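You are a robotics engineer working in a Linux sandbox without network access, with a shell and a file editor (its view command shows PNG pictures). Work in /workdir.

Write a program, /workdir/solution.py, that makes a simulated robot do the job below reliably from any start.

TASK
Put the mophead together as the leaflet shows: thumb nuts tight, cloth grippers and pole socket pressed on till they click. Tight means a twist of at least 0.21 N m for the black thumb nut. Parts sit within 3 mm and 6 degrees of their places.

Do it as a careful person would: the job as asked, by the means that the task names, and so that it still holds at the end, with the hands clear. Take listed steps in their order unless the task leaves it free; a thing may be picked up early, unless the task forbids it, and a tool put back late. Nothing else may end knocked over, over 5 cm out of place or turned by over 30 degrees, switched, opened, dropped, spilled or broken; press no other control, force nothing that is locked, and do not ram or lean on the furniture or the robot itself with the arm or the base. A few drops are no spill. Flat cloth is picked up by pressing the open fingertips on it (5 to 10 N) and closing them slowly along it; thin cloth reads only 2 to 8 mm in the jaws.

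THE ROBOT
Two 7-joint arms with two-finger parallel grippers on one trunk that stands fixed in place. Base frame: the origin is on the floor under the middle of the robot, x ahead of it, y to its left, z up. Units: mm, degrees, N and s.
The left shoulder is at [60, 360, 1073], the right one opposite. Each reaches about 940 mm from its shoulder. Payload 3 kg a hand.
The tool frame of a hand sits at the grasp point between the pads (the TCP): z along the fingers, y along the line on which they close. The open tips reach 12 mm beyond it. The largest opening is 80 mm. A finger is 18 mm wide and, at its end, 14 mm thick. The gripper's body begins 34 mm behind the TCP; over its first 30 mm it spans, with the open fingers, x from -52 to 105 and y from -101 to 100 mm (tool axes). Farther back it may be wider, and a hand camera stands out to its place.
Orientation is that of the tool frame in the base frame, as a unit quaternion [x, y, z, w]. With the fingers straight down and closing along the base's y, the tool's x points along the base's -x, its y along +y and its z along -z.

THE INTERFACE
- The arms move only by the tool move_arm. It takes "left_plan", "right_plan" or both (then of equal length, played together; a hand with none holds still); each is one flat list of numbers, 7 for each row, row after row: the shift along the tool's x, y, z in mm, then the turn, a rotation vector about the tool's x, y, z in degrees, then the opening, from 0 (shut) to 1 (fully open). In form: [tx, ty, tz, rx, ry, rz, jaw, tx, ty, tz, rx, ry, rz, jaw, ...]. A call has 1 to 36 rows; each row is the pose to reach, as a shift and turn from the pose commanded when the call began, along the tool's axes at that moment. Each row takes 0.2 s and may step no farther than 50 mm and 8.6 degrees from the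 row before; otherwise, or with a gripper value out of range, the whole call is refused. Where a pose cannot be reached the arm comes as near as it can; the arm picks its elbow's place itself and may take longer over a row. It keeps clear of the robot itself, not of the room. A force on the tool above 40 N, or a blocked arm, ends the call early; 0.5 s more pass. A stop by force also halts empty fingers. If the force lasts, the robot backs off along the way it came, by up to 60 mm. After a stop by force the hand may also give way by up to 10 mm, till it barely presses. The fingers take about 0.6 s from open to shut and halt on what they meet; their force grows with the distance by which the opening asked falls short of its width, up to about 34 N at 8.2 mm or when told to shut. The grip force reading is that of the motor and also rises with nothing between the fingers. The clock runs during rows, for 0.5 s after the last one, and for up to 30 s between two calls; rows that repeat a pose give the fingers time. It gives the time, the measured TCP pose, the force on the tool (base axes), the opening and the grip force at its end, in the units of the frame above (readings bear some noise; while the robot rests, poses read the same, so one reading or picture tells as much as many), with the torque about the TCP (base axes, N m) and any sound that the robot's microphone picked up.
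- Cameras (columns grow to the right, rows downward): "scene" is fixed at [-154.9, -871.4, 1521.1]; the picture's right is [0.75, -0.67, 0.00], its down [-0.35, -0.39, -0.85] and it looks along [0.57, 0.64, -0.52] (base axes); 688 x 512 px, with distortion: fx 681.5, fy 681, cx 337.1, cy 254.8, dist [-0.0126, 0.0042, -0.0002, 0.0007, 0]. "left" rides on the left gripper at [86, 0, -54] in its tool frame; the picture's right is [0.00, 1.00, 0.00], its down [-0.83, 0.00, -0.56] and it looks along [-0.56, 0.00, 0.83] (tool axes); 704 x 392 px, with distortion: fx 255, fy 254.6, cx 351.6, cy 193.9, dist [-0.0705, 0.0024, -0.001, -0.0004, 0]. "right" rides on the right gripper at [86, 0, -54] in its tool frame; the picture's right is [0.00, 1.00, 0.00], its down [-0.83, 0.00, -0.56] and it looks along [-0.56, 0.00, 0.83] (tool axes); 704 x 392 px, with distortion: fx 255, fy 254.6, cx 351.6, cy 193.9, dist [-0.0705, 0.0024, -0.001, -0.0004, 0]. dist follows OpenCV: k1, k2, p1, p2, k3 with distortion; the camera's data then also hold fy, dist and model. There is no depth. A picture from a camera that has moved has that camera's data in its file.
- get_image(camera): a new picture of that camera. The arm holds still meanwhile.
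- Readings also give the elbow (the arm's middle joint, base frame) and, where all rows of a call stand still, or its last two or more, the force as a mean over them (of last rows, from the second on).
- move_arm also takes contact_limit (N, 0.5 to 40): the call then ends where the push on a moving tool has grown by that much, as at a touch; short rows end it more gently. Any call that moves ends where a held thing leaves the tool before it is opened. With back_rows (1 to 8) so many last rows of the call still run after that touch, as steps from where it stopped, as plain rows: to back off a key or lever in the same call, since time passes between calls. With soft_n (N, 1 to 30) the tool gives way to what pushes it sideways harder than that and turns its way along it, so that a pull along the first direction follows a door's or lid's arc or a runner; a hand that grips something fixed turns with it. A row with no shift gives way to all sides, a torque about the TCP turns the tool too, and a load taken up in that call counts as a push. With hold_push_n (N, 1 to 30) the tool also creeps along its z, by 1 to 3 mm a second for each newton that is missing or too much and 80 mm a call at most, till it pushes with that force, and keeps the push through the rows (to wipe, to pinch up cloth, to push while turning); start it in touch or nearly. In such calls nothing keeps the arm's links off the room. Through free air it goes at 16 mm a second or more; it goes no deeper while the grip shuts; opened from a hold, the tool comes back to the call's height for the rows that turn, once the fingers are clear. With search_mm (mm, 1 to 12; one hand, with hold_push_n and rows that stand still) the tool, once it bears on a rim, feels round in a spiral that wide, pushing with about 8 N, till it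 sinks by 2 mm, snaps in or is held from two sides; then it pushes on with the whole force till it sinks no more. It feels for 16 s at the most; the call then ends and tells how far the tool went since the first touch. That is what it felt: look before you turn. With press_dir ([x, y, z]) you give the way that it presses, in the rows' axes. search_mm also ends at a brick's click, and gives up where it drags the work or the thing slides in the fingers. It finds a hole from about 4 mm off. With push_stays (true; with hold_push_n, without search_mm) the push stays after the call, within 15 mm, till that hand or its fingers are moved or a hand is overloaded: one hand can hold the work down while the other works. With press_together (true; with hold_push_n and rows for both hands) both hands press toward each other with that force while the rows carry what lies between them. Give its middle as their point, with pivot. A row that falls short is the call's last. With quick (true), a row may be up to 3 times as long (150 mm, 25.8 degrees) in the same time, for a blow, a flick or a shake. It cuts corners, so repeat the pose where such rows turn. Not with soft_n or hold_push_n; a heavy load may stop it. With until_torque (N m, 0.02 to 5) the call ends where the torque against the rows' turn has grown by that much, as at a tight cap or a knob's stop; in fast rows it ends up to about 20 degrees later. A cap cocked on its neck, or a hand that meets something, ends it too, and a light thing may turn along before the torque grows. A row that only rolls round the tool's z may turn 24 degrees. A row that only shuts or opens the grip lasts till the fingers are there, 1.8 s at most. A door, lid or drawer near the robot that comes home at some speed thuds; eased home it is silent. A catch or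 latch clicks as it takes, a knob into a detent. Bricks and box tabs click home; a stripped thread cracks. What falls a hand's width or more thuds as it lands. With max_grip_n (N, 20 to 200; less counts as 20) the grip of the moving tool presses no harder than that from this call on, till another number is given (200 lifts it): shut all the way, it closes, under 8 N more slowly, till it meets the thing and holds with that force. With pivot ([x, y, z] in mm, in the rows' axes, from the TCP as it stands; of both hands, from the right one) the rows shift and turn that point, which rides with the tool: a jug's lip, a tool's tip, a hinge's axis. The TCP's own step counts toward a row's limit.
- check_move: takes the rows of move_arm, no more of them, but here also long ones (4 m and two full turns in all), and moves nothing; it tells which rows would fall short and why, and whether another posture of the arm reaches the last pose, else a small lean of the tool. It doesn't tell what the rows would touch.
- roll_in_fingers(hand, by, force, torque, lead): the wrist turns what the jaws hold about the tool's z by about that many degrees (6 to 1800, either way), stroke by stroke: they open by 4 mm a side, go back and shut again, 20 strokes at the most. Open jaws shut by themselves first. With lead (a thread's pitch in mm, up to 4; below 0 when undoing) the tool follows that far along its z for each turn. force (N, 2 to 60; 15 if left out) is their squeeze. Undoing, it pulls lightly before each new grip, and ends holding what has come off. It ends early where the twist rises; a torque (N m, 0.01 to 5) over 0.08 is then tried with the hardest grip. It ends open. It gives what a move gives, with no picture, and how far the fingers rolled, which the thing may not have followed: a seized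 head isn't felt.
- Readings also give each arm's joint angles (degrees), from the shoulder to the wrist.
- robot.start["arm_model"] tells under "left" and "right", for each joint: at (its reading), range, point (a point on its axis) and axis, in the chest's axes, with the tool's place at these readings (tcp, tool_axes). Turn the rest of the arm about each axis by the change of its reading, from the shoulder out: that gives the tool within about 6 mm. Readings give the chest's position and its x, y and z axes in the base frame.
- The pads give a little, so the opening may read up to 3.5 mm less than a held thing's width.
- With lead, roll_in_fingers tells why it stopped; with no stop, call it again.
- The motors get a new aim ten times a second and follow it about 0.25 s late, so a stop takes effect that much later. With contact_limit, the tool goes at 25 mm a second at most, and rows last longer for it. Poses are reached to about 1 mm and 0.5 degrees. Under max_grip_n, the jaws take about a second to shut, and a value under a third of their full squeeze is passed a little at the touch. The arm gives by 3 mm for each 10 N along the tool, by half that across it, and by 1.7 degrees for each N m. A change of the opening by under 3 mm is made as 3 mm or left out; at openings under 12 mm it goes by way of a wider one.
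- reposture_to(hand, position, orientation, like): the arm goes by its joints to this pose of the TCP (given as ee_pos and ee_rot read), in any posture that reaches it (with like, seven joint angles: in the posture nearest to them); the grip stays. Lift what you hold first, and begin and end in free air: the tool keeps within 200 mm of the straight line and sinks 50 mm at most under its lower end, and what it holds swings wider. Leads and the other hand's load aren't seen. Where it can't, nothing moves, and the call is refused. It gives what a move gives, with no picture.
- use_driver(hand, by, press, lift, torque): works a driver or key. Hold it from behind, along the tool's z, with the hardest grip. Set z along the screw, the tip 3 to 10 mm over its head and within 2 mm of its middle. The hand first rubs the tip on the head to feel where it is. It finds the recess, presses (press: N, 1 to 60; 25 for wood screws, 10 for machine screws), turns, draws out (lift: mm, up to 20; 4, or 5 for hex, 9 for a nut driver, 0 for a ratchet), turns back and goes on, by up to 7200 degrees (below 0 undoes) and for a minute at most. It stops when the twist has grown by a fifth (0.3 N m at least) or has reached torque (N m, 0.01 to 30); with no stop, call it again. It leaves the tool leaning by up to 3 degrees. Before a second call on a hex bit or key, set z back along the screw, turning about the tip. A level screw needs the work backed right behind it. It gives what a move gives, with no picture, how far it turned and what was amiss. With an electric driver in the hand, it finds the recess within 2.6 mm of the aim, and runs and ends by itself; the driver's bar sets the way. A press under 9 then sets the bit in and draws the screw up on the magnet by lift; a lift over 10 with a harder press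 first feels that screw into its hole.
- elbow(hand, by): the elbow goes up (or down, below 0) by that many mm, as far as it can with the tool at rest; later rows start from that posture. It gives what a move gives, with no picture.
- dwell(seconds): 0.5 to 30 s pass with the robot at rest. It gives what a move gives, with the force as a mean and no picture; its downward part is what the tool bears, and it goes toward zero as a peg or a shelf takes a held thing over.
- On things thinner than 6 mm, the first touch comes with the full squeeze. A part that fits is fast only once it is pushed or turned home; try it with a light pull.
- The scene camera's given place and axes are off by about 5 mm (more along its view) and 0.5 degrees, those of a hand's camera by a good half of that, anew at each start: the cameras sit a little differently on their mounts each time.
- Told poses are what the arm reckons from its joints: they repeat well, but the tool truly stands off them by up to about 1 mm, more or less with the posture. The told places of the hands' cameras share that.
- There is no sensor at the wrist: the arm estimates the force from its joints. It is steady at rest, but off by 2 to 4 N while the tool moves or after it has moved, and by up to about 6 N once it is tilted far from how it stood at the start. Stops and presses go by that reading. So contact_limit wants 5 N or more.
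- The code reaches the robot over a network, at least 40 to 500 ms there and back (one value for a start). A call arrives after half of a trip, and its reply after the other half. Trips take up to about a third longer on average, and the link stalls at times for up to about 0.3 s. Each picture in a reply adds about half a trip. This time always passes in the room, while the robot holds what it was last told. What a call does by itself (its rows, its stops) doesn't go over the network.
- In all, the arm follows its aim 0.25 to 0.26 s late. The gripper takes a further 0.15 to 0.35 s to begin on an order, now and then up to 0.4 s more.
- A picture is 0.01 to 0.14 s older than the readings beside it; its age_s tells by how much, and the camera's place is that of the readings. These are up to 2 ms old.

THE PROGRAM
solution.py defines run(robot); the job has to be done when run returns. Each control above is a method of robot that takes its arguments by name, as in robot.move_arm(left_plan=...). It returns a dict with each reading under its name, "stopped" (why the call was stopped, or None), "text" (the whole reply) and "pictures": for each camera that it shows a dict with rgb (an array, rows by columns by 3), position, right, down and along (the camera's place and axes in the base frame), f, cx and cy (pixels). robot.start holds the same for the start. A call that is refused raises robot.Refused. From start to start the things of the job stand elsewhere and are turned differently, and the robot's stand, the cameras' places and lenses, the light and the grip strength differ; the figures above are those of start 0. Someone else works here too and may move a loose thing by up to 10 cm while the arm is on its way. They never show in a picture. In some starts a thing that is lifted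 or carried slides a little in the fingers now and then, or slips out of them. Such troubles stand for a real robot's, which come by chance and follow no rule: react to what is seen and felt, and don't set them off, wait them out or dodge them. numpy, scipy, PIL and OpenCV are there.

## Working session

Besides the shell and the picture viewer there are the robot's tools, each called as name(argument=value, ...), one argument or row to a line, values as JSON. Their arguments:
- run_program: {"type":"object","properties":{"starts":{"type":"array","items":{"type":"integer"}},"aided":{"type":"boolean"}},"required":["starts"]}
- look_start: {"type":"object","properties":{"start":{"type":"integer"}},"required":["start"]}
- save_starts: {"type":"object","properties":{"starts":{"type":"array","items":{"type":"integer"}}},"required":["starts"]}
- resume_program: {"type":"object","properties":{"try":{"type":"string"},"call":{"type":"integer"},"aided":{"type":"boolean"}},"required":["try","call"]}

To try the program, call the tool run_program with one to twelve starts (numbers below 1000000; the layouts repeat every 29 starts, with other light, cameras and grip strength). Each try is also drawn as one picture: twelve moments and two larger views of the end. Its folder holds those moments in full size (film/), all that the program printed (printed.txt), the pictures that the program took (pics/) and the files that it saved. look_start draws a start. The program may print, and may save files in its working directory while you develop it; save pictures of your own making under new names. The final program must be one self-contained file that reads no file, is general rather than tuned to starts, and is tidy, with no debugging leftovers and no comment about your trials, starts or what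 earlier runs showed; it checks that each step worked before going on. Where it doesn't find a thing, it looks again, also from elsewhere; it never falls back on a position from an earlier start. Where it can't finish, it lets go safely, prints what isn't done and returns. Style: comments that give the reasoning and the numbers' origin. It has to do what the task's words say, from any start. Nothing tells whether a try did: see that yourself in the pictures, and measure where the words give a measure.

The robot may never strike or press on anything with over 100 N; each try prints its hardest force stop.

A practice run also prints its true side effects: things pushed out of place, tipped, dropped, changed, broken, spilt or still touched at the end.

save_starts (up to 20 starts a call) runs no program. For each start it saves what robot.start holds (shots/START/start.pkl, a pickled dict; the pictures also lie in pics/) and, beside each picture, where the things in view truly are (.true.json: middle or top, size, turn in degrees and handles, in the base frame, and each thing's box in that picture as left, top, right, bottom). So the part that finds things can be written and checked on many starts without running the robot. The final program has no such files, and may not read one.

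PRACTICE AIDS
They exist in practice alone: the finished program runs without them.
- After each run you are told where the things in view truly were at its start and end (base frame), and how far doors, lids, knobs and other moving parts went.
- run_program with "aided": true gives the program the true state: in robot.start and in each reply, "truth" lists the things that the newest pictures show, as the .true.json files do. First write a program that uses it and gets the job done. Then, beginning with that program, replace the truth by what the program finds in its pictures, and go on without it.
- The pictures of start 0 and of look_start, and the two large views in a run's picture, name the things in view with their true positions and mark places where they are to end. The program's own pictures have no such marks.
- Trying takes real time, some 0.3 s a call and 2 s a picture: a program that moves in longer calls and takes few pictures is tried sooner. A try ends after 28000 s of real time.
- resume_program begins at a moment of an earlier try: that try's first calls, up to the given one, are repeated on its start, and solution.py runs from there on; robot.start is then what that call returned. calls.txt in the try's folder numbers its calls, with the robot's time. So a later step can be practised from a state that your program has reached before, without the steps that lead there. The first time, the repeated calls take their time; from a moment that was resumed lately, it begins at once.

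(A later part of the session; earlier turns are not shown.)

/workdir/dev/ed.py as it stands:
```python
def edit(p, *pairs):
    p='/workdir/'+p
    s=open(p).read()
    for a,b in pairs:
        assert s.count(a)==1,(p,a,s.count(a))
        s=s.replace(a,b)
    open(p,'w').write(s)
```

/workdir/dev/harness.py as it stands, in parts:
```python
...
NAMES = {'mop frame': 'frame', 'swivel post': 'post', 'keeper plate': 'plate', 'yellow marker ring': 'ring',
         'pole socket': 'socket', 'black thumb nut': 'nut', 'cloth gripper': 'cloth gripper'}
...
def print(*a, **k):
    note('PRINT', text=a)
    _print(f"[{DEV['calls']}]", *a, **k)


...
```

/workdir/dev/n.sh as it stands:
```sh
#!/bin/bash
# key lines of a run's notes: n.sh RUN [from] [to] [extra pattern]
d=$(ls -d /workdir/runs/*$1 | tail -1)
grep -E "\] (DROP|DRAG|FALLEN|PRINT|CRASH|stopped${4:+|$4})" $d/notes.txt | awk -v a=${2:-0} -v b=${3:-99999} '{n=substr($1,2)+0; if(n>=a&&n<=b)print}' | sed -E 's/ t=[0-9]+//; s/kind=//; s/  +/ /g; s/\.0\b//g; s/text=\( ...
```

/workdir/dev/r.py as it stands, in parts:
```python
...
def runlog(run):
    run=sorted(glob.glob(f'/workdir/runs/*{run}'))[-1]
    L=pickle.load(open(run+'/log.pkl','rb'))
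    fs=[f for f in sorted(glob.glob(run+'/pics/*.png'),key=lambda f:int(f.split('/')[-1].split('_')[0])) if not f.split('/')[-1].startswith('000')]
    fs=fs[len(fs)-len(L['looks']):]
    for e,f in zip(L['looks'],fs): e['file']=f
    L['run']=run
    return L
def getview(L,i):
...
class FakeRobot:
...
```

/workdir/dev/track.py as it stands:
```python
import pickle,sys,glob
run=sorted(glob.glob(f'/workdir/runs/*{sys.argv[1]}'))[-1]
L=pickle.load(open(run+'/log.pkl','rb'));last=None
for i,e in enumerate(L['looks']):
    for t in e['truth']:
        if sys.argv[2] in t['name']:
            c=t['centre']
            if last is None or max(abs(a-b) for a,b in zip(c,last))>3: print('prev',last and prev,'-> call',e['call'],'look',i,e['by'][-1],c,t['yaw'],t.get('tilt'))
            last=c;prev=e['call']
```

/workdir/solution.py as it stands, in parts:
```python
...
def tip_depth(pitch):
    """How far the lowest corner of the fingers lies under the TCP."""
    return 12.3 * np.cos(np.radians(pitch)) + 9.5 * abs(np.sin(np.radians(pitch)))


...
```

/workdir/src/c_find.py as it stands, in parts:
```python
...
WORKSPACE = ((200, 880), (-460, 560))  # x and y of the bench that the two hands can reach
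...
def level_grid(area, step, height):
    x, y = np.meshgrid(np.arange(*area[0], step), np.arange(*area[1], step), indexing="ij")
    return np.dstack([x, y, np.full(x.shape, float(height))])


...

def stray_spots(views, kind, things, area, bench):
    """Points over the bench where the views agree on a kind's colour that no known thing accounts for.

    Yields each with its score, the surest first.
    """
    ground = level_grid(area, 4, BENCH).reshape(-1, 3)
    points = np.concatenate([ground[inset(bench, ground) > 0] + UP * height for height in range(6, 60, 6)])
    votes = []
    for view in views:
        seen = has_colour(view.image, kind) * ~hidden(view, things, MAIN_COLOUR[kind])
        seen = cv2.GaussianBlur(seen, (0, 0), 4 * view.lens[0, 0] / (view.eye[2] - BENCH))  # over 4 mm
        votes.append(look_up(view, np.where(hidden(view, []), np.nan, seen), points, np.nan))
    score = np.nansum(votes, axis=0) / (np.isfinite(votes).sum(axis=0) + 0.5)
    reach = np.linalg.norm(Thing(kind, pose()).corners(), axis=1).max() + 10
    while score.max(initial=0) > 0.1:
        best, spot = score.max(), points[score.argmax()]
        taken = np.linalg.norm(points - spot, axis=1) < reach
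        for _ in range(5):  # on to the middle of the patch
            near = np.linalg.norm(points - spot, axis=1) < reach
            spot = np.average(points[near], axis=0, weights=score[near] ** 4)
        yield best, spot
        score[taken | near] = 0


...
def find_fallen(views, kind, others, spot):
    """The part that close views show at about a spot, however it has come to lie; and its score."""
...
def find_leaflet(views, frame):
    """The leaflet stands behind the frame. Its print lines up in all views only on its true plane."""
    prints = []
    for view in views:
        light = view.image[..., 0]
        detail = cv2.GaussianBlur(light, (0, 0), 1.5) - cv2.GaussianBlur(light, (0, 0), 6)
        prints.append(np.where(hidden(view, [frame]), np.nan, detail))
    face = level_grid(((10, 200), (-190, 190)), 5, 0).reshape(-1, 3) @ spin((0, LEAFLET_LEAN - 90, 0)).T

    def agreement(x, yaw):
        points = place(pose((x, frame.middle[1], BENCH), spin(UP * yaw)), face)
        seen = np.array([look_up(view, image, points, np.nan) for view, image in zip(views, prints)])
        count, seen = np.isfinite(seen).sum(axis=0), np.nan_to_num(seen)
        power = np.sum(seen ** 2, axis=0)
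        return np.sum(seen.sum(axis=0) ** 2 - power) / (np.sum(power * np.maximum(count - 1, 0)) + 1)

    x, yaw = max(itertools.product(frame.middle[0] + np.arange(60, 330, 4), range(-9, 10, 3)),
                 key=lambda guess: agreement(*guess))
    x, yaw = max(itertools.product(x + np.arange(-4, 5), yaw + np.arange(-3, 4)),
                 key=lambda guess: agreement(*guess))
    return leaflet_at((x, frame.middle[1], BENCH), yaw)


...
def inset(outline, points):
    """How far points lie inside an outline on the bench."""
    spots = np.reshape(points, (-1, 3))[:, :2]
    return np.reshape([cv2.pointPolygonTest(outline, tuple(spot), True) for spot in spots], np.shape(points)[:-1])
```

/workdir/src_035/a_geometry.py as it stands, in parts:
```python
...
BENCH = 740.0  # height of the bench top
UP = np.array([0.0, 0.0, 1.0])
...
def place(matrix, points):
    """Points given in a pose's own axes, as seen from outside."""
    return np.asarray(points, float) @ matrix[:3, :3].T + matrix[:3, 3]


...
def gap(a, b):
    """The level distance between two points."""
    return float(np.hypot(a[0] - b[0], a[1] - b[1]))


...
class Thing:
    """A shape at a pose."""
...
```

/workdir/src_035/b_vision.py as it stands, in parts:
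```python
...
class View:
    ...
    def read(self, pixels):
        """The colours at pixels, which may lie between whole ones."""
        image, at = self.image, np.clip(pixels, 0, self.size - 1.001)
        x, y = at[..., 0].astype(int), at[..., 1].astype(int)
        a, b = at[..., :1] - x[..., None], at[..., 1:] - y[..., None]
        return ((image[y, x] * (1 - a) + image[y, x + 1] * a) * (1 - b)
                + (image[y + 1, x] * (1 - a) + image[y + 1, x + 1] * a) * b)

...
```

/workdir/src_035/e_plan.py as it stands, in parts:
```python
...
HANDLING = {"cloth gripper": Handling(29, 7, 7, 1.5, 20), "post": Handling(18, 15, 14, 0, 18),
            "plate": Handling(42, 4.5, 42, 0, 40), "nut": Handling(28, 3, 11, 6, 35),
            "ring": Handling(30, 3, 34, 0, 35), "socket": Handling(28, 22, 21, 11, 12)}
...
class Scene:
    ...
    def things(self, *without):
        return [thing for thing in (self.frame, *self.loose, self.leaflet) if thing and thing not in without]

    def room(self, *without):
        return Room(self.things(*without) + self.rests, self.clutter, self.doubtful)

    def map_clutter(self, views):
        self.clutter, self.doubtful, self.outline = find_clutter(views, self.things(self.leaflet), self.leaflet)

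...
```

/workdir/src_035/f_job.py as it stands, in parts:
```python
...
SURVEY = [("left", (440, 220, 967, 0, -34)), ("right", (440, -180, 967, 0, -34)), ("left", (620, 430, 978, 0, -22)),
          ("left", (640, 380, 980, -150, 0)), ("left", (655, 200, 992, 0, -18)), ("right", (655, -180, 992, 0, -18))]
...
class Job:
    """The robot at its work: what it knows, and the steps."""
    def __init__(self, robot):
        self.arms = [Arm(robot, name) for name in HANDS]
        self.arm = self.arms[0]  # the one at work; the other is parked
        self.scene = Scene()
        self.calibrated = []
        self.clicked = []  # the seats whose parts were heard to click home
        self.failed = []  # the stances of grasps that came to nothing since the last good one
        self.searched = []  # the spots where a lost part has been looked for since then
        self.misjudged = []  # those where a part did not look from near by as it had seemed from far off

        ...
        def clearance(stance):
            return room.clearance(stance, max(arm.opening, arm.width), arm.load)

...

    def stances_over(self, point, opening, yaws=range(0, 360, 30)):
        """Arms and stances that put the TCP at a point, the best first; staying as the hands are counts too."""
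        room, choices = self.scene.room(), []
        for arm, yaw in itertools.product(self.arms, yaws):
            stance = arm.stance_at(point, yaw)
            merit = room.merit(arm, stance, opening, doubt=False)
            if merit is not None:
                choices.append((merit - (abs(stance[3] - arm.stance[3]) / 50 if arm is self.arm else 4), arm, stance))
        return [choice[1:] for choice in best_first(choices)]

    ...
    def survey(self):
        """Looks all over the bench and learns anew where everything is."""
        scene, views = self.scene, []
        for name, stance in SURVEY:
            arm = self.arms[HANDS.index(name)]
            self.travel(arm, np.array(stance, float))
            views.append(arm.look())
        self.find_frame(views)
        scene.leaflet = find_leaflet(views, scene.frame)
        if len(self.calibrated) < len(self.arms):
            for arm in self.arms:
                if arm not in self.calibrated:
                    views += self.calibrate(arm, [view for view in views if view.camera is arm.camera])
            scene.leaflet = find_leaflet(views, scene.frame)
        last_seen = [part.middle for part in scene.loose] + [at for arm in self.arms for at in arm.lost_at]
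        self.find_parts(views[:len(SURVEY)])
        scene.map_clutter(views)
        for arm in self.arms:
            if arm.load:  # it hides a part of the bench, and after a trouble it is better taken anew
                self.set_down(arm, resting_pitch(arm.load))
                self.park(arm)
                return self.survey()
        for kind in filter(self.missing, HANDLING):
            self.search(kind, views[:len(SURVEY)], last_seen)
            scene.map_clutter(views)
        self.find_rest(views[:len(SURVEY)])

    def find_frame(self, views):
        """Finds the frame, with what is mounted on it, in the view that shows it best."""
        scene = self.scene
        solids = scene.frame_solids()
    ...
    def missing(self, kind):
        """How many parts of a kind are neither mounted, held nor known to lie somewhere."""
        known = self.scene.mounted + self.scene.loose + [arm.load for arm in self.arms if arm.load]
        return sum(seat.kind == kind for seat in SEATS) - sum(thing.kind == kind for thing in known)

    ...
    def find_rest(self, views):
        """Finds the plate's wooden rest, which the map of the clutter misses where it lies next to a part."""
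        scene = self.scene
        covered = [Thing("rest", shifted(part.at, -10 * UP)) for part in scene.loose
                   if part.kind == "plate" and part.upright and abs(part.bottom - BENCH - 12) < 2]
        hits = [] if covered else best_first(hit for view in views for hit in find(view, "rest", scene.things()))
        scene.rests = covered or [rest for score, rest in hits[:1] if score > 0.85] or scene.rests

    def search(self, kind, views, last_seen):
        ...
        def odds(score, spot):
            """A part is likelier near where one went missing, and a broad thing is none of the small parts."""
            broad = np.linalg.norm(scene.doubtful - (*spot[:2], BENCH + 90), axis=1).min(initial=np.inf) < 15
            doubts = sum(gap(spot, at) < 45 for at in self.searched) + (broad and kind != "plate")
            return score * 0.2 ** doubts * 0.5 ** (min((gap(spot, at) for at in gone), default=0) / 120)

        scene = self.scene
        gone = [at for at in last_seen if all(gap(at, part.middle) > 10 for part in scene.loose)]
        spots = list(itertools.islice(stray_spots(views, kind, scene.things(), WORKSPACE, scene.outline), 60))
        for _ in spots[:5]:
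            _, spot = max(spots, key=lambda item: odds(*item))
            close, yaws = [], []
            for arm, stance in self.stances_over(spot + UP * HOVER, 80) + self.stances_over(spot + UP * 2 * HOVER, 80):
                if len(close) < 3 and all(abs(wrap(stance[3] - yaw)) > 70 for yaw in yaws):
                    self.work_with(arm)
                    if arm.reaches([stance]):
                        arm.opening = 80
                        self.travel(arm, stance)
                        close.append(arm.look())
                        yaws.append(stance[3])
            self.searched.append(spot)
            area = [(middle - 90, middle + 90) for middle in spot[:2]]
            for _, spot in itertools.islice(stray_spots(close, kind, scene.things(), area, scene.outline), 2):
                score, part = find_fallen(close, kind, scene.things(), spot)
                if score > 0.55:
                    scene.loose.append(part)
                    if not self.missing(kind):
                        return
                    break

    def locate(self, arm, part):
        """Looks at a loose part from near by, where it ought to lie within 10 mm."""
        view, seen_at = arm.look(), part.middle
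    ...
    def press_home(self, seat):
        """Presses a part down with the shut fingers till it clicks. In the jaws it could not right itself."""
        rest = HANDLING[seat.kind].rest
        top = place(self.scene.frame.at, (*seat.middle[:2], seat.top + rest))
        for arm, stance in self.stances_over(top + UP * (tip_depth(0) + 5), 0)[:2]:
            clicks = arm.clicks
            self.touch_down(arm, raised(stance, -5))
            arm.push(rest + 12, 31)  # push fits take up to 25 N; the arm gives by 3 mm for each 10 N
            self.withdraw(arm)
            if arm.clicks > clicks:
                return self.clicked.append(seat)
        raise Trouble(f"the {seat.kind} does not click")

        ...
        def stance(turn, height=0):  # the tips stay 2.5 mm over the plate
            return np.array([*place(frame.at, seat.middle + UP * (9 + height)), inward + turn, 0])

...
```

```bash
cd /workdir && dev/n.sh 035_start2016 230 480; echo; dev/n.sh 035_start2016 1760 1930; echo; dev/n.sh 035_start2019 380 540; echo; dev/n.sh 035_start2005 760 920
```

```text
[236] FALLEN cloth gripper looks=[61, 62, 63] spot=[462.9 62.8 760.9] score=0.77 at=[462.8 63.9 760.4] tilt=28.49 true=([463, 63, 761], 31)
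[238] DRAG cloth gripper at=[462.8 63.9 760.4] tilt=28.49 stance=[462.8 63.9 786.5 -90. 0. ] shift=[ 0. 60. 0.]
[242] touch by=['make_room', 'drag', 'lower'] hand=left z=786.30 force=[0.1, 0, 0.3] stopped=True w=0.00 went=[]
[271] FALLEN cloth gripper looks=[71, 72, 73] spot=[247.5 70.5 776.9] score=0.00 at=None tilt=None true=([463, 63, 761], 30)
[271] FALLEN cloth gripper looks=[71, 72, 73] spot=[246.3 35.8 771.5] score=0.03 at=[235. 34.4 770.7] tilt=110.18 true=([463, 63, 761], 30)
[281] FALLEN cloth gripper looks=[74, 75, 76] spot=[247.7 101.2 786.6] score=0.00 at=None tilt=None true=([463, 63, 761], 30)
[281] FALLEN cloth gripper looks=[74, 75, 76] spot=[248.8 -63. 787.9] score=0.00 at=None tilt=None true=([462, -148, 756], 0)
[293] FALLEN cloth gripper looks=[77, 78, 79] spot=[242.8 195. 762.7] score=0.13 at=[241.4 188. 757.3] tilt=110.01 true=([463, 63, 761], 30)
[293] FALLEN cloth gripper looks=[77, 78, 79] spot=[243. 241.5 761.2] score=0.01 at=[243.2 239.9 762.7] tilt=71.03 true=([463, 63, 761], 30)
[304] FALLEN cloth gripper looks=[80, 81, 82] spot=[ 250.9 -103.6 778.1] score=0.07 at=[243.9 -95.5 769.3] tilt=90.00 true=([462, -148, 756], 0)
[304] FALLEN cloth gripper looks=[80, 81, 82] spot=[250.3 -18.1 776.6] score=0.03 at=[238.6 -21. 762.5] tilt=71.61 true=([463, 63, 761], 30)
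[314] FALLEN cloth gripper looks=[83, 84, 85] spot=[240.8 320.5 759.4] score=0.03 at=[227.4 318.5 767.7] tilt=69.16 true=([463, 63, 761], 30)
[314] FALLEN cloth gripper looks=[83, 84, 85] spot=[246.2 311.6 787.4] score=0.00 at=None tilt=None true=([463, 63, 761], 30)
[314] PRINT no loose cloth gripper is to be seen.',)
[341] FALLEN cloth gripper looks=[92, 93] spot=[ 322.6 -261.7 787. ] score=0.00 at=None tilt=None true=([462, -148, 756], 0)
[341] FALLEN cloth gripper looks=[92, 93] spot=[ 267.1 -260. 781. ] score=0.00 at=None tilt=None true=([462, -148, 756], 0)
[355] FALLEN cloth gripper looks=[94, 95, 96] spot=[550.2 291.3 785. ] score=0.00 at=None tilt=None true=([515, 58, 756], 0)
[355] FALLEN cloth gripper looks=[94, 95, 96] spot=[556.2 291.5 755.7] score=0.24 at=[559.2 302. 767. ] tilt=58.00 true=([515, 58, 756], 0)
[366] FALLEN cloth gripper looks=[97, 98, 99] spot=[247.4 335.4 776.9] score=0.21 at=[238.7 320.3 769.6] tilt=72.39 true=([463, 63, 761], 30)
[366] FALLEN cloth gripper looks=[97, 98, 99] spot=[244.1 385.5 761.7] score=0.02 at=[239.6 379. 764.8] tilt=107.03 true=([463, 63, 761], 30)
[392] PRINT no loose cloth gripper is to be seen.',)
[417] FALLEN cloth gripper looks=[112, 113, 114] spot=[462.7 61.6 760.6] score=0.82 at=[462.6 63.7 760.5] tilt=25.49 true=([463, 63, 761], 30)
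[428] touch by=['fetch', 'set_down', 'lower'] hand=left z=748.10 force=[0.6, -0.8, 0.3] stopped=True w=28.60 went=[]
[451] touch by=['mount', 'put', 'lower'] hand=left z=757.40 force=[1, -0.2, -0.4] stopped=True w=28.60 went=[]
[459] touch by=['press_home', 'touch_down', 'lower'] hand=left z=777.30 force=[0.7, -0.2, 0] stopped=True w=0.00 went=[]
[460] touch by=['mount', 'press_home', 'push'] hand=left z=776.20 force=[1.1, 0.4, 1.4] stopped=True w=0.00 went=[]
[474] DROP post at=[422.5 1. 863.1 105.5 0.1] rim=16.61
[476] PRINT the post slipped out of the right hand.',)

[1769] FALLEN ring looks=[372, 373, 374] spot=[655.4 227.3 760.7] score=0.00 at=[655.4 227.3 760.7] tilt=90.00 true=([557, -3, 755], 90)
[1769] FALLEN ring looks=[372, 373, 374] spot=[673.2 245.9 780.1] score=0.00 at=[673.2 245.9 780.1] tilt=0.00 true=([557, -3, 755], 90)
[1780] FALLEN ring looks=[375, 376, 377] spot=[676.9 261.2 773.1] score=0.00 at=[676.9 261.2 773.1] tilt=0.00 true=([557, -3, 755], 90)
[1780] FALLEN ring looks=[375, 376, 377] spot=[685.7 270.9 750.2] score=0.00 at=[685.7 270.9 750.2] tilt=0.00 true=([557, -3, 755], 90)
[1791] FALLEN ring looks=[378, 379, 380] spot=[650.6 231.2 758.5] score=0.00 at=[650.6 231.2 758.5] tilt=90.00 true=([557, -3, 755], 90)
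[1791] FALLEN ring looks=[378, 379, 380] spot=[517.1 184.6 751.2] score=0.03 at=[516.1 178.1 751.7] tilt=47.32 true=([557, -3, 755], 90)
[1802] FALLEN ring looks=[381, 382, 383] spot=[345.6 184. 751.1] score=0.04 at=[335.6 185. 754.9] tilt=90.00 true=([557, -3, 755], 90)
[1802] FALLEN ring looks=[381, 382, 383] spot=[394.6 184.9 750.9] score=0.05 at=[395.2 188.6 760.2] tilt=75.81 true=([557, -3, 755], 90)
[1805] FALLEN socket looks=[384] spot=[ 705.2 -219.4 768.7] score=0.00 at=[ 705.2 -219.4 768.7] tilt=90.00 true=([207, 60, 60], 90)
[1805] FALLEN socket looks=[384] spot=[ 676.4 -187.8 793.2] score=0.42 at=[ 688. -188.7 790.8] tilt=23.10 true=([207, 60, 60], 90)
[1818] FALLEN socket looks=[385, 386, 387] spot=[ 683.7 -113.2 773.1] score=0.00 at=[ 695.9 -127.5 765.5] tilt=103.50 true=([207, 60, 60], 90)
[1818] FALLEN socket looks=[385, 386, 387] spot=[687.7 -37.1 771. ] score=0.00 at=[698.4 -24.1 766.7] tilt=81.18 true=([207, 60, 60], 90)
[1833] FALLEN socket looks=[388, 389, 390] spot=[ 694.1 -165.5 770.2] score=0.00 at=[ 697.7 -170.1 763.9] tilt=90.00 true=([207, 60, 60], 90)
[1833] FALLEN socket looks=[388, 389, 390] spot=[683.9 -59.7 771.2] score=0.00 at=[688.8 -51.2 768.2] tilt=74.87 true=([207, 60, 60], 90)
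[1847] FALLEN socket looks=[391, 392, 393] spot=[ 702.6 -227. 771.4] score=0.00 at=[ 701.4 -220.9 764.6] tilt=90.00 true=([207, 60, 60], 90)
[1847] FALLEN socket looks=[391, 392, 393] spot=[ 700. -156.9 771.3] score=0.00 at=[ 696.7 -163.1 764.6] tilt=90.00 true=([207, 60, 60], 90)
[1847] PRINT no loose ring is to be seen.',)
[1874] FALLEN ring looks=[400, 401, 402] spot=[602.1 208.1 776.4] score=0.13 at=[605.7 207.7 764.8] tilt=55.42 true=([557, -3, 755], 90)
[1874] FALLEN ring looks=[400, 401, 402] spot=[451.3 181.8 749.1] score=0.06 at=[440.8 181.8 754.8] tilt=90.00 true=([557, -3, 755], 90)
[1887] FALLEN ring looks=[403, 404, 405] spot=[654.6 231.4 761. ] score=0.00 at=[654.6 231.4 761. ] tilt=50.00 true=([557, -3, 755], 90)
[1887] FALLEN ring looks=[403, 404, 405] spot=[661.6 255.8 777.6] score=0.00 at=[661.6 255.8 777.6] tilt=50.00 true=([557, -3, 755], 90)
[1900] FALLEN ring looks=[406, 407, 408] spot=[556.2 -1.7 756.6] score=0.55 at=[556.8 -2. 754.9] tilt=90.00 true=([557, -3, 755], 90)
[1909] FALLEN socket looks=[409, 410] spot=[ 716. -225.4 768. ] score=0.00 at=[ 716. -225.4 768. ] tilt=90.00 true=([207, 60, 60], 90)
[1909] FALLEN socket looks=[409, 410] spot=[ 715.5 -156.2 766.5] score=0.00 at=[ 715.5 -156.2 766.5] tilt=90.00 true=([207, 60, 60], 90)
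[1914] FALLEN socket looks=[411] spot=[691. -52.8 768.4] score=0.00 at=[691. -52.8 768.4] tilt=90.00 true=([207, 60, 60], 90)
[1914] FALLEN socket looks=[411] spot=[727.9 -84.3 751. ] score=0.00 at=[727.9 -84.3 753.9] tilt=90.00 true=([207, 60, 60], 90)
[1917] FALLEN socket looks=[412] spot=[ 712.1 -218.8 769. ] score=0.58 at=[ 714.7 -233.4 775. ] tilt=148.13 true=([207, 60, 60], 90)

[382] FALLEN post looks=[93, 94] spot=[772.3 278.3 785.1] score=0.00 at=[772.3 278.3 785.1] tilt=0.00 true=([538, 201, 761], 90)
[382] FALLEN post looks=[93, 94] spot=[768.2 159.8 777.5] score=0.00 at=[768.2 159.8 777.5] tilt=0.00 true=([538, 201, 761], 90)
[397] FALLEN post looks=[95, 96, 97] spot=[660.7 -69.1 754.8] score=0.19 at=[656.6 -75.9 751.5] tilt=95.50 true=([538, 201, 761], 90)
[397] FALLEN post looks=[95, 96, 97] spot=[765.7 84.3 771.7] score=0.00 at=[765.7 84.3 771.7] tilt=0.00 true=([538, 201, 761], 90)
[407] FALLEN nut looks=[98, 99, 100] spot=[646.5 458.8 762.8] score=0.26 at=[630. 455.1 754.1] tilt=90.00 true=([545, 207, 746], 0)
[407] FALLEN nut looks=[98, 99, 100] spot=[644.3 471.9 787. ] score=0.18 at=[650.1 472.8 770.4] tilt=110.01 true=([545, 207, 746], 0)
[421] FALLEN nut looks=[101, 102, 103] spot=[296.4 100.5 783. ] score=0.09 at=[290.9 100.4 760.5] tilt=104.38 true=([348, -47, 746], 0)
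[421] FALLEN nut looks=[101, 102, 103] spot=[299.5 184. 783. ] score=0.06 at=[298. 175.1 770.5] tilt=65.31 true=([348, -47, 746], 0)
[433] FALLEN nut looks=[104, 105, 106] spot=[297.8 52. 783.9] score=0.00 at=None tilt=None true=([348, -47, 746], 0)
[433] FALLEN nut looks=[104, 105, 106] spot=[300.6 139.7 783.4] score=0.00 at=None tilt=None true=([348, -47, 746], 0)
[445] FALLEN nut looks=[107, 108, 109] spot=[698.7 432.1 757.8] score=0.26 at=[699.4 425.3 746.1] tilt=180.00 true=([545, 207, 746], 0)
[445] FALLEN nut looks=[107, 108, 109] spot=[682. 484.1 780. ] score=0.20 at=[677.4 485.9 758.9] tilt=90.00 true=([545, 207, 746], 0)
[458] FALLEN nut looks=[110, 111, 112] spot=[ 556.2 -228.2 793.8] score=0.00 at=None tilt=None true=([348, -47, 746], 0)
[458] PRINT no loose post is to be seen.',)
[483] FALLEN post looks=[119, 120, 121] spot=[542.6 196.4 760.4] score=0.80 at=[537.4 201.1 759.2] tilt=95.50 true=([538, 201, 761], 90)
[494] FALLEN nut looks=[122, 123, 124] spot=[ 715.4 -147.8 784.3] score=0.00 at=[ 725.2 -129. 766.7] tilt=67.06 true=([348, -47, 746], 0)
[494] FALLEN nut looks=[122, 123, 124] spot=[ 716.5 -108.3 785.3] score=0.00 at=[718.7 -98. 771.2] tilt=129.23 true=([545, 207, 746], 0)
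[503] FALLEN nut looks=[125, 126] spot=[ 755.4 -150.8 768.8] score=0.00 at=[ 755.4 -150.8 768.8] tilt=0.00 true=([545, 207, 746], 0)
[503] FALLEN nut looks=[125, 126] spot=[ 734.6 -158.8 751.7] score=0.00 at=[ 734.6 -158.8 751.7] tilt=0.00 true=([348, -47, 746], 0)
[517] FALLEN nut looks=[127, 128, 129] spot=[ 298.4 -100.4 786.1] score=0.00 at=None tilt=None true=([348, -47, 746], 0)
[517] FALLEN nut looks=[127, 128, 129] spot=[ 305. -185.9 785.2] score=0.06 at=[ 292.6 -193.8 769.7] tilt=90.00 true=([348, -47, 746], 0)
[527] FALLEN nut looks=[130, 131] spot=[838.3 489.7 776.7] score=0.12 at=[840.9 473. 762.3] tilt=90.00 true=([545, 207, 746], 0)
[527] FALLEN nut looks=[130, 131] spot=[846.6 487.2 750.4] score=0.31 at=[853.5 479.9 754.1] tilt=90.00 true=([545, 207, 746], 0)

[840] PRINT no loose nut is to be seen.',)
[866] FALLEN nut looks=[186, 187, 188] spot=[508.8 -26.5 754.7] score=0.77 at=[507.7 -26.8 754.7] tilt=58.13 true=([507, -27, 755], 59)
[881] touch by=['fetch', 'set_down', 'lower'] hand=left z=745.79 force=[-0.2, -0.5, 2.3] stopped=True w=26.50 went=[]
[892] DROP nut at=[514.2 101.2 845.7 -71.9 -0.1] rim=-14.55
[894] PRINT the nut slipped out of the left hand.',)
```

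```bash
cd /workdir && python - <<'E'
exec(open('/workdir/dev/ed.py').read())
edit('src/c_find.py',
('''def stray_spots(views, kind, things, area, bench):
    """Points over the bench where the views agree on a kind's colour that no known thing accounts for.

    Yields each with its score, the surest first.
    """
    ground = level_grid(area, 4, BENCH).reshape(-1, 3)
    points = np.concatenate([ground[inset(bench, ground) > 0] + UP * height for height in range(6, 60, 6)])
    votes = []
''','''def stray_colour(views, things, kind, points):
    """How far the views agree on a kind's colour at points, where none of these things accounts for it."""
    votes = []
'''),
('''    score = np.nansum(votes, axis=0) / (np.isfinite(votes).sum(axis=0) + 0.5)
''','''    return np.nansum(votes, axis=0) / (np.isfinite(votes).sum(axis=0) + 0.5)


def stray_spots(views, things, kind, area, bench, earlier=None):
    """Points over the bench that show a kind's colour without a known reason, with their scores, the surest first.

    earlier gives views and things from when no part was lost; what showed that colour then belongs to the room.
    """
    ground = level_grid(area, 4, BENCH).reshape(-1, 3)
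    points = np.concatenate([ground[inset(bench, ground) > 0] + UP * height for height in range(6, 60, 6)])
    score = stray_colour(views, things, kind, points) - (stray_colour(*earlier, kind, points) if earlier else 0)
'''),
('weights=score[near] ** 4)','weights=np.maximum(score[near], 0) ** 4)'))
edit('src/f_job.py',
('''        spots = list(itertools.islice(stray_spots(views, kind, scene.things(), WORKSPACE, scene.outline), 60))
''','''        spots = stray_spots(views, scene.things(), kind, WORKSPACE, scene.outline, self.all_found)
        spots = list(itertools.islice(spots, 60))
'''),
('stray_spots(close, kind, scene.things(), area, scene.outline)','stray_spots(close, scene.things(), kind, area, scene.outline)'),
('''        self.find_rest(views[:len(SURVEY)])

''','''        self.find_rest(views[:len(SURVEY)])
        if not self.all_found and not any(map(self.missing, HANDLING)):
            self.all_found = views[:len(SURVEY)], [Thing(old.kind, old.at, old.solids) for old in scene.things()]

'''),
('''        self.calibrated = []
''','''        self.calibrated = []
        self.all_found = None  # the views and things of the first survey that missed no part
'''))
E
cat > /tmp/w34.py <<'E'
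# rank of the true spot in each search, without and with the earlier survey
exec(open('/workdir/dev/r.py').read())
import sys
for run in sys.argv[1:]:
    L=runlog(run);K=L['looks']
    V0=[getview(L,i) for i in range(6)];v=getview(L,14);T0=v.things
    job=Job(FakeRobot(0));sc=job.scene;sc.frame=T0[0]
    sc.leaflet=T0[-1]=find_leaflet(V0,sc.frame);sc.loose=T0[1:-1];sc.map_clutter(V0)
    res=[]
    for i in range(20,len(K)):
        if K[i]['by'][-1]=='search' and K[i-1]['by'][-1]=='survey':
            V=[getview(L,j) for j in range(i-6,i)];T=getview(L,i).things
            tl=[t for e in K[i-6:i] for t in e['truth'] if 'leaflet' in t['name']][0]
            if gap(tl['centre'],[t for t in K[0]['truth']+K[1]['truth'] if 'leaflet' in t['name']][0]['centre'])>8: break
            T[-1]=sc.leaflet
            known=[t.middle for t in T[1:-1]]+[place(T[0].at,m[1][:3,3]) for m in K[i]['mounted']]
            tr={(t['name'],tuple(t['centre'])):t for e in K[i-6:i] for t in e['truth'] if t['name'] in NAMES and t['name']!='mop frame'}
            for t in tr.values():
                if t['centre'][2]>700 and all(np.linalg.norm(k-t['centre'])>8 for k in known):
                    kind=NAMES[t['name']];o=[]
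                    for e in (None,(V0,T0)):
                        S=list(itertools.islice(stray_spots(V,T,kind,WORKSPACE,sc.outline,e),60))
                        r=[n for n,(s,p) in enumerate(S) if gap(p,t['centre'])<(45 if kind in('plate',) else 25)]
                        o.append(f"{r[0]}/{len(S)}({S[r[0]][0]:.2f})" if r else f'-/{len(S)}')
                    res.append(f"{K[i]['call']} {kind[:5]} {o[0]}>{o[1]}")
    print(run,'; '.join(res),flush=True)
E
(python /tmp/w34.py 035_start2016 035_start2005 035_start2010 > /tmp/o0 2>&1 &  python /tmp/w34.py 035_start2019 035_start2008 035_start2012 > /tmp/o1 2>&1; wait); cat /tmp/o0 /tmp/o1
```

```text
035_start2016 116 cloth 0/60(0.84)>0/10(0.84); 186 cloth 2/60(0.78)>0/27(0.78); 219 cloth 2/60(0.79)>0/27(0.79); 262 cloth 0/60(0.81)>0/32(0.81); 334 cloth 0/60(0.83)>0/11(0.83); 410 cloth 0/60(0.83)>0/14(0.83); 494 post 0/60(0.79)>0/27(0.78); 603 post 0/60(0.77)>0/25(0.77); 700 post 1/60(0.76)>0/28(0.76); 798 plate 2/25(0.76)>0/12(0.76); 894 plate 2/26(0.78)>0/12(0.76)
035_start2005 298 post 0/51(0.81)>0/20(0.81); 332 post 1/45(0.80)>0/17(0.80); 418 plate 0/19(0.88)>0/8(0.88); 455 plate 0/19(0.87)>0/5(0.87); 494 plate 0/16(0.87)>0/4(0.86); 531 plate 0/18(0.87)>0/5(0.87); 596 nut 10/60(0.56)>0/28(0.56); 629 nut 6/60(0.66)>0/31(0.66); 858 nut 9/60(0.63)>0/54(0.63)
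Traceback (most recent call last):
  File "/tmp/w34.py", line 13, in <module>
    tl=[t for e in K[i-6:i] for t in e['truth'] if 'leaflet' in t['name']][0]
       ~~~~~~~~~~~~~~~~~~~~~~~~~~~~~~~~~~~~~~~~~~~~~~~~~~~~~~~~~~~~~~~~~~~^^^
IndexError: list index out of range
035_start2019 150 cloth 0/60(0.77)>0/32(0.77); 213 cloth 1/60(0.70)>0/26(0.70); 335 post 0/60(0.82)>0/24(0.82); 335 nut 0/60(0.82)>0/54(0.82); 476 post 0/60(0.84)>0/14(0.84); 476 nut 0/60(0.84)>0/34(0.84); 575 post 0/60(0.83)>0/22(0.83); 618 post 0/60(0.80)>0/19(0.80); 618 plate 0/23(0.80)>0/5(0.80); 664 post 0/57(0.81)>0/18(0.81); 664 plate 0/22(0.76)>0/8(0.76); 757 plate 0/21(0.87)>0/9(0.86); 791 plate 0/22(0.86)>0/10(0.86); 831 plate 0/23(0.83)>0/8(0.80); 865 plate 0/24(0.85)>0/11(0.85); 898 plate 0/22(0.85)>0/10(0.85); 958 nut 6/60(0.68)>0/26(0.68); 1328 ring 4/60(0.45)>0/16(0.45)
035_start2008 227 post 0/52(0.82)>0/27(0.82); 265 post 0/48(0.79)>0/25(0.79); 323 plate 0/20(0.88)>0/5(0.88); 356 plate 0/18(0.87)>0/4(0.87); 391 plate 0/23(0.88)>0/7(0.88); 441 plate 0/20(0.86)>0/7(0.84); 475 plate 0/19(0.88)>0/6(0.88); 508 plate 0/20(0.89)>0/8(0.89); 566 nut 2/60(0.75)>0/37(0.75)
035_start2012 170 cloth 3/60(0.70)>0/41(0.70); 277 post 0/60(0.84)>0/26(0.84); 343 post 0/60(0.80)>0/32(0.80); 443 plate 1/25(0.79)>0/10(0.78); 480 plate 0/28(0.84)>0/14(0.84); 523 plate 0/28(0.87)>0/7(0.87); 556 plate 0/27(0.84)>0/7(0.84); 1153 socke -/2>-/1; 1224 socke -/1>-/0; 1258 socke -/2>-/0; 1306 socke -/2>-/0
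```

```bash
cd /workdir && python - <<'E'
exec(open('/workdir/dev/ed.py').read())
edit('src/f_job.py',
('''            """A part is likelier near where one went missing, and a broad thing is none of the small parts."""
            broad = np.linalg.norm(scene.doubtful - (*spot[:2], BENCH + 90), axis=1).min(initial=np.inf) < 15
            doubts = sum(gap(spot, at) < 45 for at in self.searched) + (broad and kind != "plate")
''','''            """A part is likelier near where one went missing, and where it has not been looked for in vain."""
            doubts = sum(gap(spot, at) < 45 for at in self.searched)
'''),
('''            self.searched.append(spot)
            area = [(middle - 90, middle + 90) for middle in spot[:2]]
            for _, spot in itertools.islice(stray_spots(close, scene.things(), kind, area, scene.outline), 2):
                score, part = find_fallen(close, kind, scene.things(), spot)
                if score > 0.55:
                    scene.loose.append(part)
                    if not self.missing(kind):
                        return
                    break
''','''            area = [(middle - 90, middle + 90) for middle in spot[:2]]
            for _, guess in itertools.islice(stray_spots(close, scene.things(), kind, area, scene.outline), 2):
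                score, part = find_fallen(close, kind, scene.things(), guess)
                if score > 0.55:
                    scene.loose.append(part)
                    break
            else:
                self.searched.append(spot)
            if not self.missing(kind):
                return
'''),
('where a lost part has been looked for since then','where a lost part has been looked for in vain since then'))
E
python dev/track.py 035_start2012 socket | tail -12; dev/n.sh 035_start2012 1040 1330 "PLAN|locate" | head -60
```

```text
prev None -> call 2 look 0 survey [647.0, -76.0, 754.0] 85.0 90
prev 1046 -> call 1060 look 196 locate [590.0, 79.0, 754.0] -126.0 90
prev 1064 -> call 1076 look 198 locate [559.0, 111.0, 775.0] -72.0 0
prev 1082 -> call 1094 look 200 survey [538.0, 173.0, 754.0] 69.0 90
prev 1111 -> call 1125 look 208 locate [499.0, 170.0, 775.0] 57.0 0
prev 1129 -> call 1139 look 210 survey [963.0, 1647.0, 757.0] -26.0 90
[1042] locate socket look=194 share=0.90 n=173 at=[647.3 -76.8 754. ] moved=[ 0.1 -0.1 0. ] err=[ 0.3 -0.8 0. ]
[1044] PLAN socket tilt=90.00 hand=right grasp=[647.3 -76.8 756.3 -4.9 0. ] width=70.06 next=None clearance=15.30
[1046] locate socket look=195 share=0.99 n=142 at=[647.1 -76.1 754. ] moved=[-0.2 0.7 0. ] err=[ 0.1 -0.1 0. ]
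[1055] touch by=['fetch', 'set_down', 'lower'] hand=right z=754.30 force=[-0.7, -0.6, 0.1] stopped=True w=69.60 went=[]
[1060] locate socket look=196 share=0.93 n=220 at=[590.5 78.3 753.9] moved=[-0.2 -2.2 0. ] err=[ 0.5 -0.7 -0.1]
[1062] PLAN socket tilt=90.00 hand=right grasp=[570.1 93. 759.4 144.3 -40. ] width=28 next=45 clearance=11.71
[1064] locate socket look=197 share=1.00 n=127 at=[589.2 79.6 753.9] moved=[-1.3 1.3 0. ] err=[-0.8 0.6 -0.1]
[1072] touch by=['fetch', 'set_down', 'lower'] hand=right z=776.92 force=[-0.2, -0.8, 1.1] stopped=True w=26.70 went=[]
[1076] locate socket look=198 share=1.00 n=217 at=[559.2 110.3 775. ] moved=[-0.1 -0.4 0. ] err=[ 0.2 -0.7 0. ]
[1079] PLAN socket tilt=0.00 hand=left grasp=[559.2 110.3 802. -77. 0. ] width=28 next=[ 511.9 -97.1 852. -141.9 -0. ] clearance=22.03
[1082] locate socket look=199 share=0.95 n=189 at=[559. 110.8 775. ] moved=[-0.3 0.5 0. ] err=[-0. -0.2 0. ]
[1088] DROP socket at=[537.9 19.7 886.2 -77. -0.3] rim=-15.74
[1090] PRINT the socket slipped out of the left hand.',)
[1107] locate socket look=206 share=0.96 n=223 at=[538.5 172.5 754. ] moved=[0.7 0.1 0. ] err=[ 0.5 -0.5 0. ]
[1109] PLAN socket tilt=90.00 hand=right grasp=[515. 181.6 759.5 159. -40. ] width=28 next=45 clearance=20.58
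[1111] locate socket look=207 share=1.00 n=127 at=[537.5 173.4 754. ] moved=[-1. 0.8 0. ] err=[-0.5 0.4 0. ]
[1121] touch by=['fetch', 'set_down', 'lower'] hand=right z=776.79 force=[-1.2, 0, -0.1] stopped=True w=27.00 went=[]
[1125] locate socket look=208 share=0.98 n=216 at=[498.9 169.5 775. ] moved=[-0.8 -0.7 0. ] err=[-0.1 -0.5 0. ]
[1127] PLAN socket tilt=0.00 hand=left grasp=[498.9 169.5 802. -69.6 0. ] width=28 next=[ 512.1 -97.7 852. -141.9 -0. ] clearance=22.03
[1129] locate socket look=209 share=1.00 n=190 at=[499. 169.9 775. ] moved=[0.1 0.4 0. ] err=[ 0. -0.1 0. ]
[1133] DROP socket at=[504.5 52.1 895.5 -69.6 -0. ] rim=10.37
[1135] PRINT the socket slipped out of the left hand.',)
[1163] FALLEN socket looks=[216, 217, 218] spot=[ 714.5 -166.5 773.4] score=0.00 at=[ 736. -167.8 761.6] tilt=70.66 true=([963, 1647, 757], 90)
[1163] FALLEN socket looks=[216, 217, 218] spot=[727.4 -90.3 769.8] score=0.00 at=[728.9 -91.8 769.8] tilt=97.70 true=([963, 1647, 757], 90)
[1175] FALLEN socket looks=[219, 220] spot=[ 722.7 -278.9 771.3] score=0.00 at=[ 722.7 -278.9 771.3] tilt=90.00 true=([963, 1647, 757], 90)
[1175] FALLEN socket looks=[219, 220] spot=[ 729.4 -210.3 769.3] score=0.00 at=[ 729.4 -210.3 769.3] tilt=90.00 true=([963, 1647, 757], 90)
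[1184] FALLEN socket looks=[221, 222] spot=[ 727.5 -218.9 768.9] score=0.00 at=[ 727.5 -218.9 768.9] tilt=90.00 true=([963, 1647, 757], 90)
[1184] FALLEN socket looks=[221, 222] spot=[ 722.6 -134.8 767.2] score=0.00 at=[ 736.6 -129.1 753.9] tilt=90.00 true=([963, 1647, 757], 90)
[1195] FALLEN socket looks=[223, 224] spot=[ 736.1 -276.3 769.7] score=0.00 at=[ 736.1 -276.3 769.7] tilt=90.00 true=([963, 1647, 757], 90)
[1195] FALLEN socket looks=[223, 224] spot=[ 738.4 -219.7 772.9] score=0.00 at=[ 738.4 -219.7 772.9] tilt=90.00 true=([963, 1647, 757], 90)
[1206] FALLEN socket looks=[225, 226] spot=[801.4 252.9 787. ] score=0.33 at=[816. 225.2 774.5] tilt=82.35 true=([963, 1647, 757], 90)
[1206] PRINT no loose socket is to be seen.',)
[1224] FALLEN socket looks=[233] spot=[ 729.9 -278.7 768.7] score=0.00 at=[ 729.9 -278.7 768.7] tilt=90.00 true=([963, 1647, 757], 90)
[1224] FALLEN socket looks=[233] spot=[ 759.4 -247.4 746. ] score=0.00 at=None tilt=None true=([963, 1647, 757], 90)
[1227] FALLEN socket looks=[234] spot=[ 731.3 -109.1 768.5] score=0.00 at=[ 731.3 -109.1 768.5] tilt=90.00 true=([963, 1647, 757], 90)
[1227] FALLEN socket looks=[234] spot=[ 733.6 -150.3 764.7] score=0.00 at=[ 733.6 -150.3 764.7] tilt=90.00 true=([963, 1647, 757], 90)
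[1241] FALLEN socket looks=[235, 236, 237] spot=[ 727.3 -283.5 771.6] score=0.79 at=[ 726.3 -277. 765.8] tilt=90.00 true=([963, 1647, 757], 90)
[1241] PRINT no hand can get at the socket.',)
[1258] FALLEN socket looks=[244] spot=[809.2 231.5 776. ] score=0.00 at=[809.2 231.5 775. ] tilt=0.00 true=([963, 1647, 757], 90)
[1267] FALLEN socket looks=[245, 246] spot=[ 740. -229.1 767.9] score=0.00 at=[ 740. -229.1 767.9] tilt=90.00 true=([963, 1647, 757], 90)
[1267] FALLEN socket looks=[245, 246] spot=[ 727.9 -118.2 769.5] score=0.00 at=[ 732. -122. 768.4] tilt=97.09 true=([963, 1647, 757], 90)
[1278] FALLEN socket looks=[247, 248] spot=[ 740.7 -281.5 768.2] score=0.00 at=[ 740.7 -281.5 768.2] tilt=90.00 true=([963, 1647, 757], 90)
[1278] FALLEN socket looks=[247, 248] spot=[ 748.1 -214.9 766.3] score=0.00 at=[ 748.1 -214.9 766.3] tilt=90.00 true=([963, 1647, 757], 90)
[1289] FALLEN socket looks=[249, 250] spot=[ 728.3 -279.1 772.5] score=0.51 at=[ 742.6 -281.7 781.9] tilt=110.79 true=([963, 1647, 757], 90)
[1289] FALLEN socket looks=[249, 250] spot=[ 732.9 -215.2 771.9] score=0.00 at=[ 732.9 -215.2 771.9] tilt=90.00 true=([963, 1647, 757], 90)
[1289] PRINT no loose socket is to be seen.',)
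[1306] FALLEN socket looks=[257] spot=[ 734.5 -282.4 768.5] score=0.00 at=[ 734.5 -282.4 768.5] tilt=90.00 true=([963, 1647, 757], 90)
[1306] FALLEN socket looks=[257] spot=[ 765. -251.9 746. ] score=0.00 at=None tilt=None true=([963, 1647, 757], 90)
[1309] FALLEN socket looks=[258] spot=[ 739. -226.7 767.7] score=0.00 at=[ 739. -226.7 767.7] tilt=90.00 true=([963, 1647, 757], 90)
[1309] FALLEN socket looks=[258] spot=[ 739. -294.8 767. ] score=0.00 at=[ 739. -294.8 767. ] tilt=90.00 true=([963, 1647, 757], 90)
[1312] FALLEN socket looks=[259] spot=[ 734.3 -111.7 768.5] score=0.00 at=[ 734.3 -111.7 768.5] tilt=90.00 true=([963, 1647, 757], 90)
[1312] FALLEN socket looks=[259] spot=[ 742.4 -151.6 762.9] score=0.00 at=[ 742.4 -151.6 762.9] tilt=90.00 true=([963, 1647, 757], 90)
[1325] FALLEN socket looks=[260, 261, 262] spot=[ 726.5 -171.9 773.3] score=0.00 at=[ 729.3 -167.1 759.7] tilt=90.00 true=([963, 1647, 757], 90)
[1325] FALLEN socket looks=[260, 261, 262] spot=[736.4 -97. 770.4] score=0.00 at=[736.4 -97. 770.4] tilt=90.00 true=([963, 1647, 757], 90)
```

```bash
cd /workdir && python - <<'E'
exec(open('/workdir/dev/ed.py').read())
edit('src/c_find.py',('yaw + np.arange(-3, 4))','yaw + np.arange(-3, 3.1, 0.5))'))
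edit('src/f_job.py',
('''    def stances_over(self, point, opening, yaws=range(0, 360, 30)):
        """Arms and stances that put the TCP at a point, the best first; staying as the hands are counts too."""
''','''    def stances_over(self, point, opening, yaws=range(0, 360, 30), least=8):
        """Arms and stances that put the TCP at a point, the best first; staying as the hands are counts too.

        The hand goes there at speed, so by default it wants more room than the 5 mm grid of the clutter's map.
        """
'''),
('''            if merit is not None:
                choices.append((merit - (abs(stance[3]''','''            if merit is not None and room.clearance(stance, opening) > least:
                choices.append((merit - (abs(stance[3]'''),
('self.stances_over(top + UP * (tip_depth(0) + 5), 0)[:2]','self.stances_over(top + UP * (tip_depth(0) + 5), 0, least=2)[:2]'))
E
./build.sh final && awk 'length>120' solution.py | wc -l; python -m pyflakes solution.py 2>&1 | head; grep -n "stances_over" solution.py; cat dev/rim.py
```

```text
0
python3.13: No module named pyflakes
1267:    def stances_over(self, point, opening, yaws=range(0, 360, 30), least=8):
1378:            for arm, stance in self.stances_over(spot + UP * HOVER, 80) + self.stances_over(spot + UP * 2 * HOVER, 80):
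1418:                    choices += self.stances_over(point, 50, [heading(-way)] if socket.leans else range(0, 360, 30))
1451:        for arm, stance in self.stances_over(place(scene.frame.at, (*seat.middle[:2], seat.top + 55)), 50)[:9:3]:
1630:        for arm, stance in self.stances_over(top + UP * (tip_depth(0) + 5), 0, least=2)[:2]:

# ===== development: drop parts again and again near the frame's rim =====
DROP = dict(count=collections.Counter(), rng=None)
_put = Job.put
def put(self, arm, seat):
    if DROP['rng'] is None: DROP['rng'] = np.random.default_rng(int(self.scene.frame.middle[0] * 10) + SEED)
    rng, k = DROP['rng'], SEATS.index(seat)
    if DROP['count'][k] >= DROP_AT.get(k, 0): return _put(self, arm, seat)
    DROP['count'][k] += 1
    frame = self.scene.frame
    goal = place(frame.at, seat.middle)
    load = arm.load.within(arm.tool).middle
    want = rng.uniform(*RIM)
    line = np.linspace(load, goal, 60) * (1, 1, 0) + UP * 750
    d = frame.solids[1].distance(place(np.linalg.inv(frame.at), line))
    own = np.abs(place(np.linalg.inv(frame.at), line))
    d = np.maximum(own[:, 0] - 135, own[:, 1] - 50)
    at = line[np.argmin(np.abs(d - want))]
    to = arm.stance.copy(); to[:2] += (at - load)[:2]; to[2] += rng.uniform(5, 40)
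    room = self.scene.room()
    while room.clearance(to, 70, arm.load) < 15: to[2] += 10
    self.travel(arm, to)
    way = np.r_[(goal - load)[:2], 0, 0, 0]; way *= rng.uniform(0, 10) / np.linalg.norm(way)
    arm.opening = 70
    note('DROP', kind=seat.kind, at=to, rim=want)
    arm.move(to + 3 * way, step=np.linalg.norm(way) + .1)
    arm.opening = 0
    arm.order(arm.still_rows(6))
    raise Trouble('not dropped')
Job.put = put
_drag = Job.drag
def drag(self, arm, part, stance, shift):
    note('DRAG', kind=part.kind, at=part.middle, tilt=part.tilt, stance=stance, shift=shift)
    return _drag(self, arm, part, stance, shift)
Job.drag = drag
SEED = 0
RIM = (-20, 35)
DROP_AT = {2: 1, 3: 1, 4: 2, 5: 2, 6: 1, 7: 1, 8: 1, 9: 2}
TRIES = 7
```

```bash
cd /workdir && cp -r src src_037 && md5sum solution.py
```

```text
75d66afb2fad35495497f1f80373509b  solution.py
```

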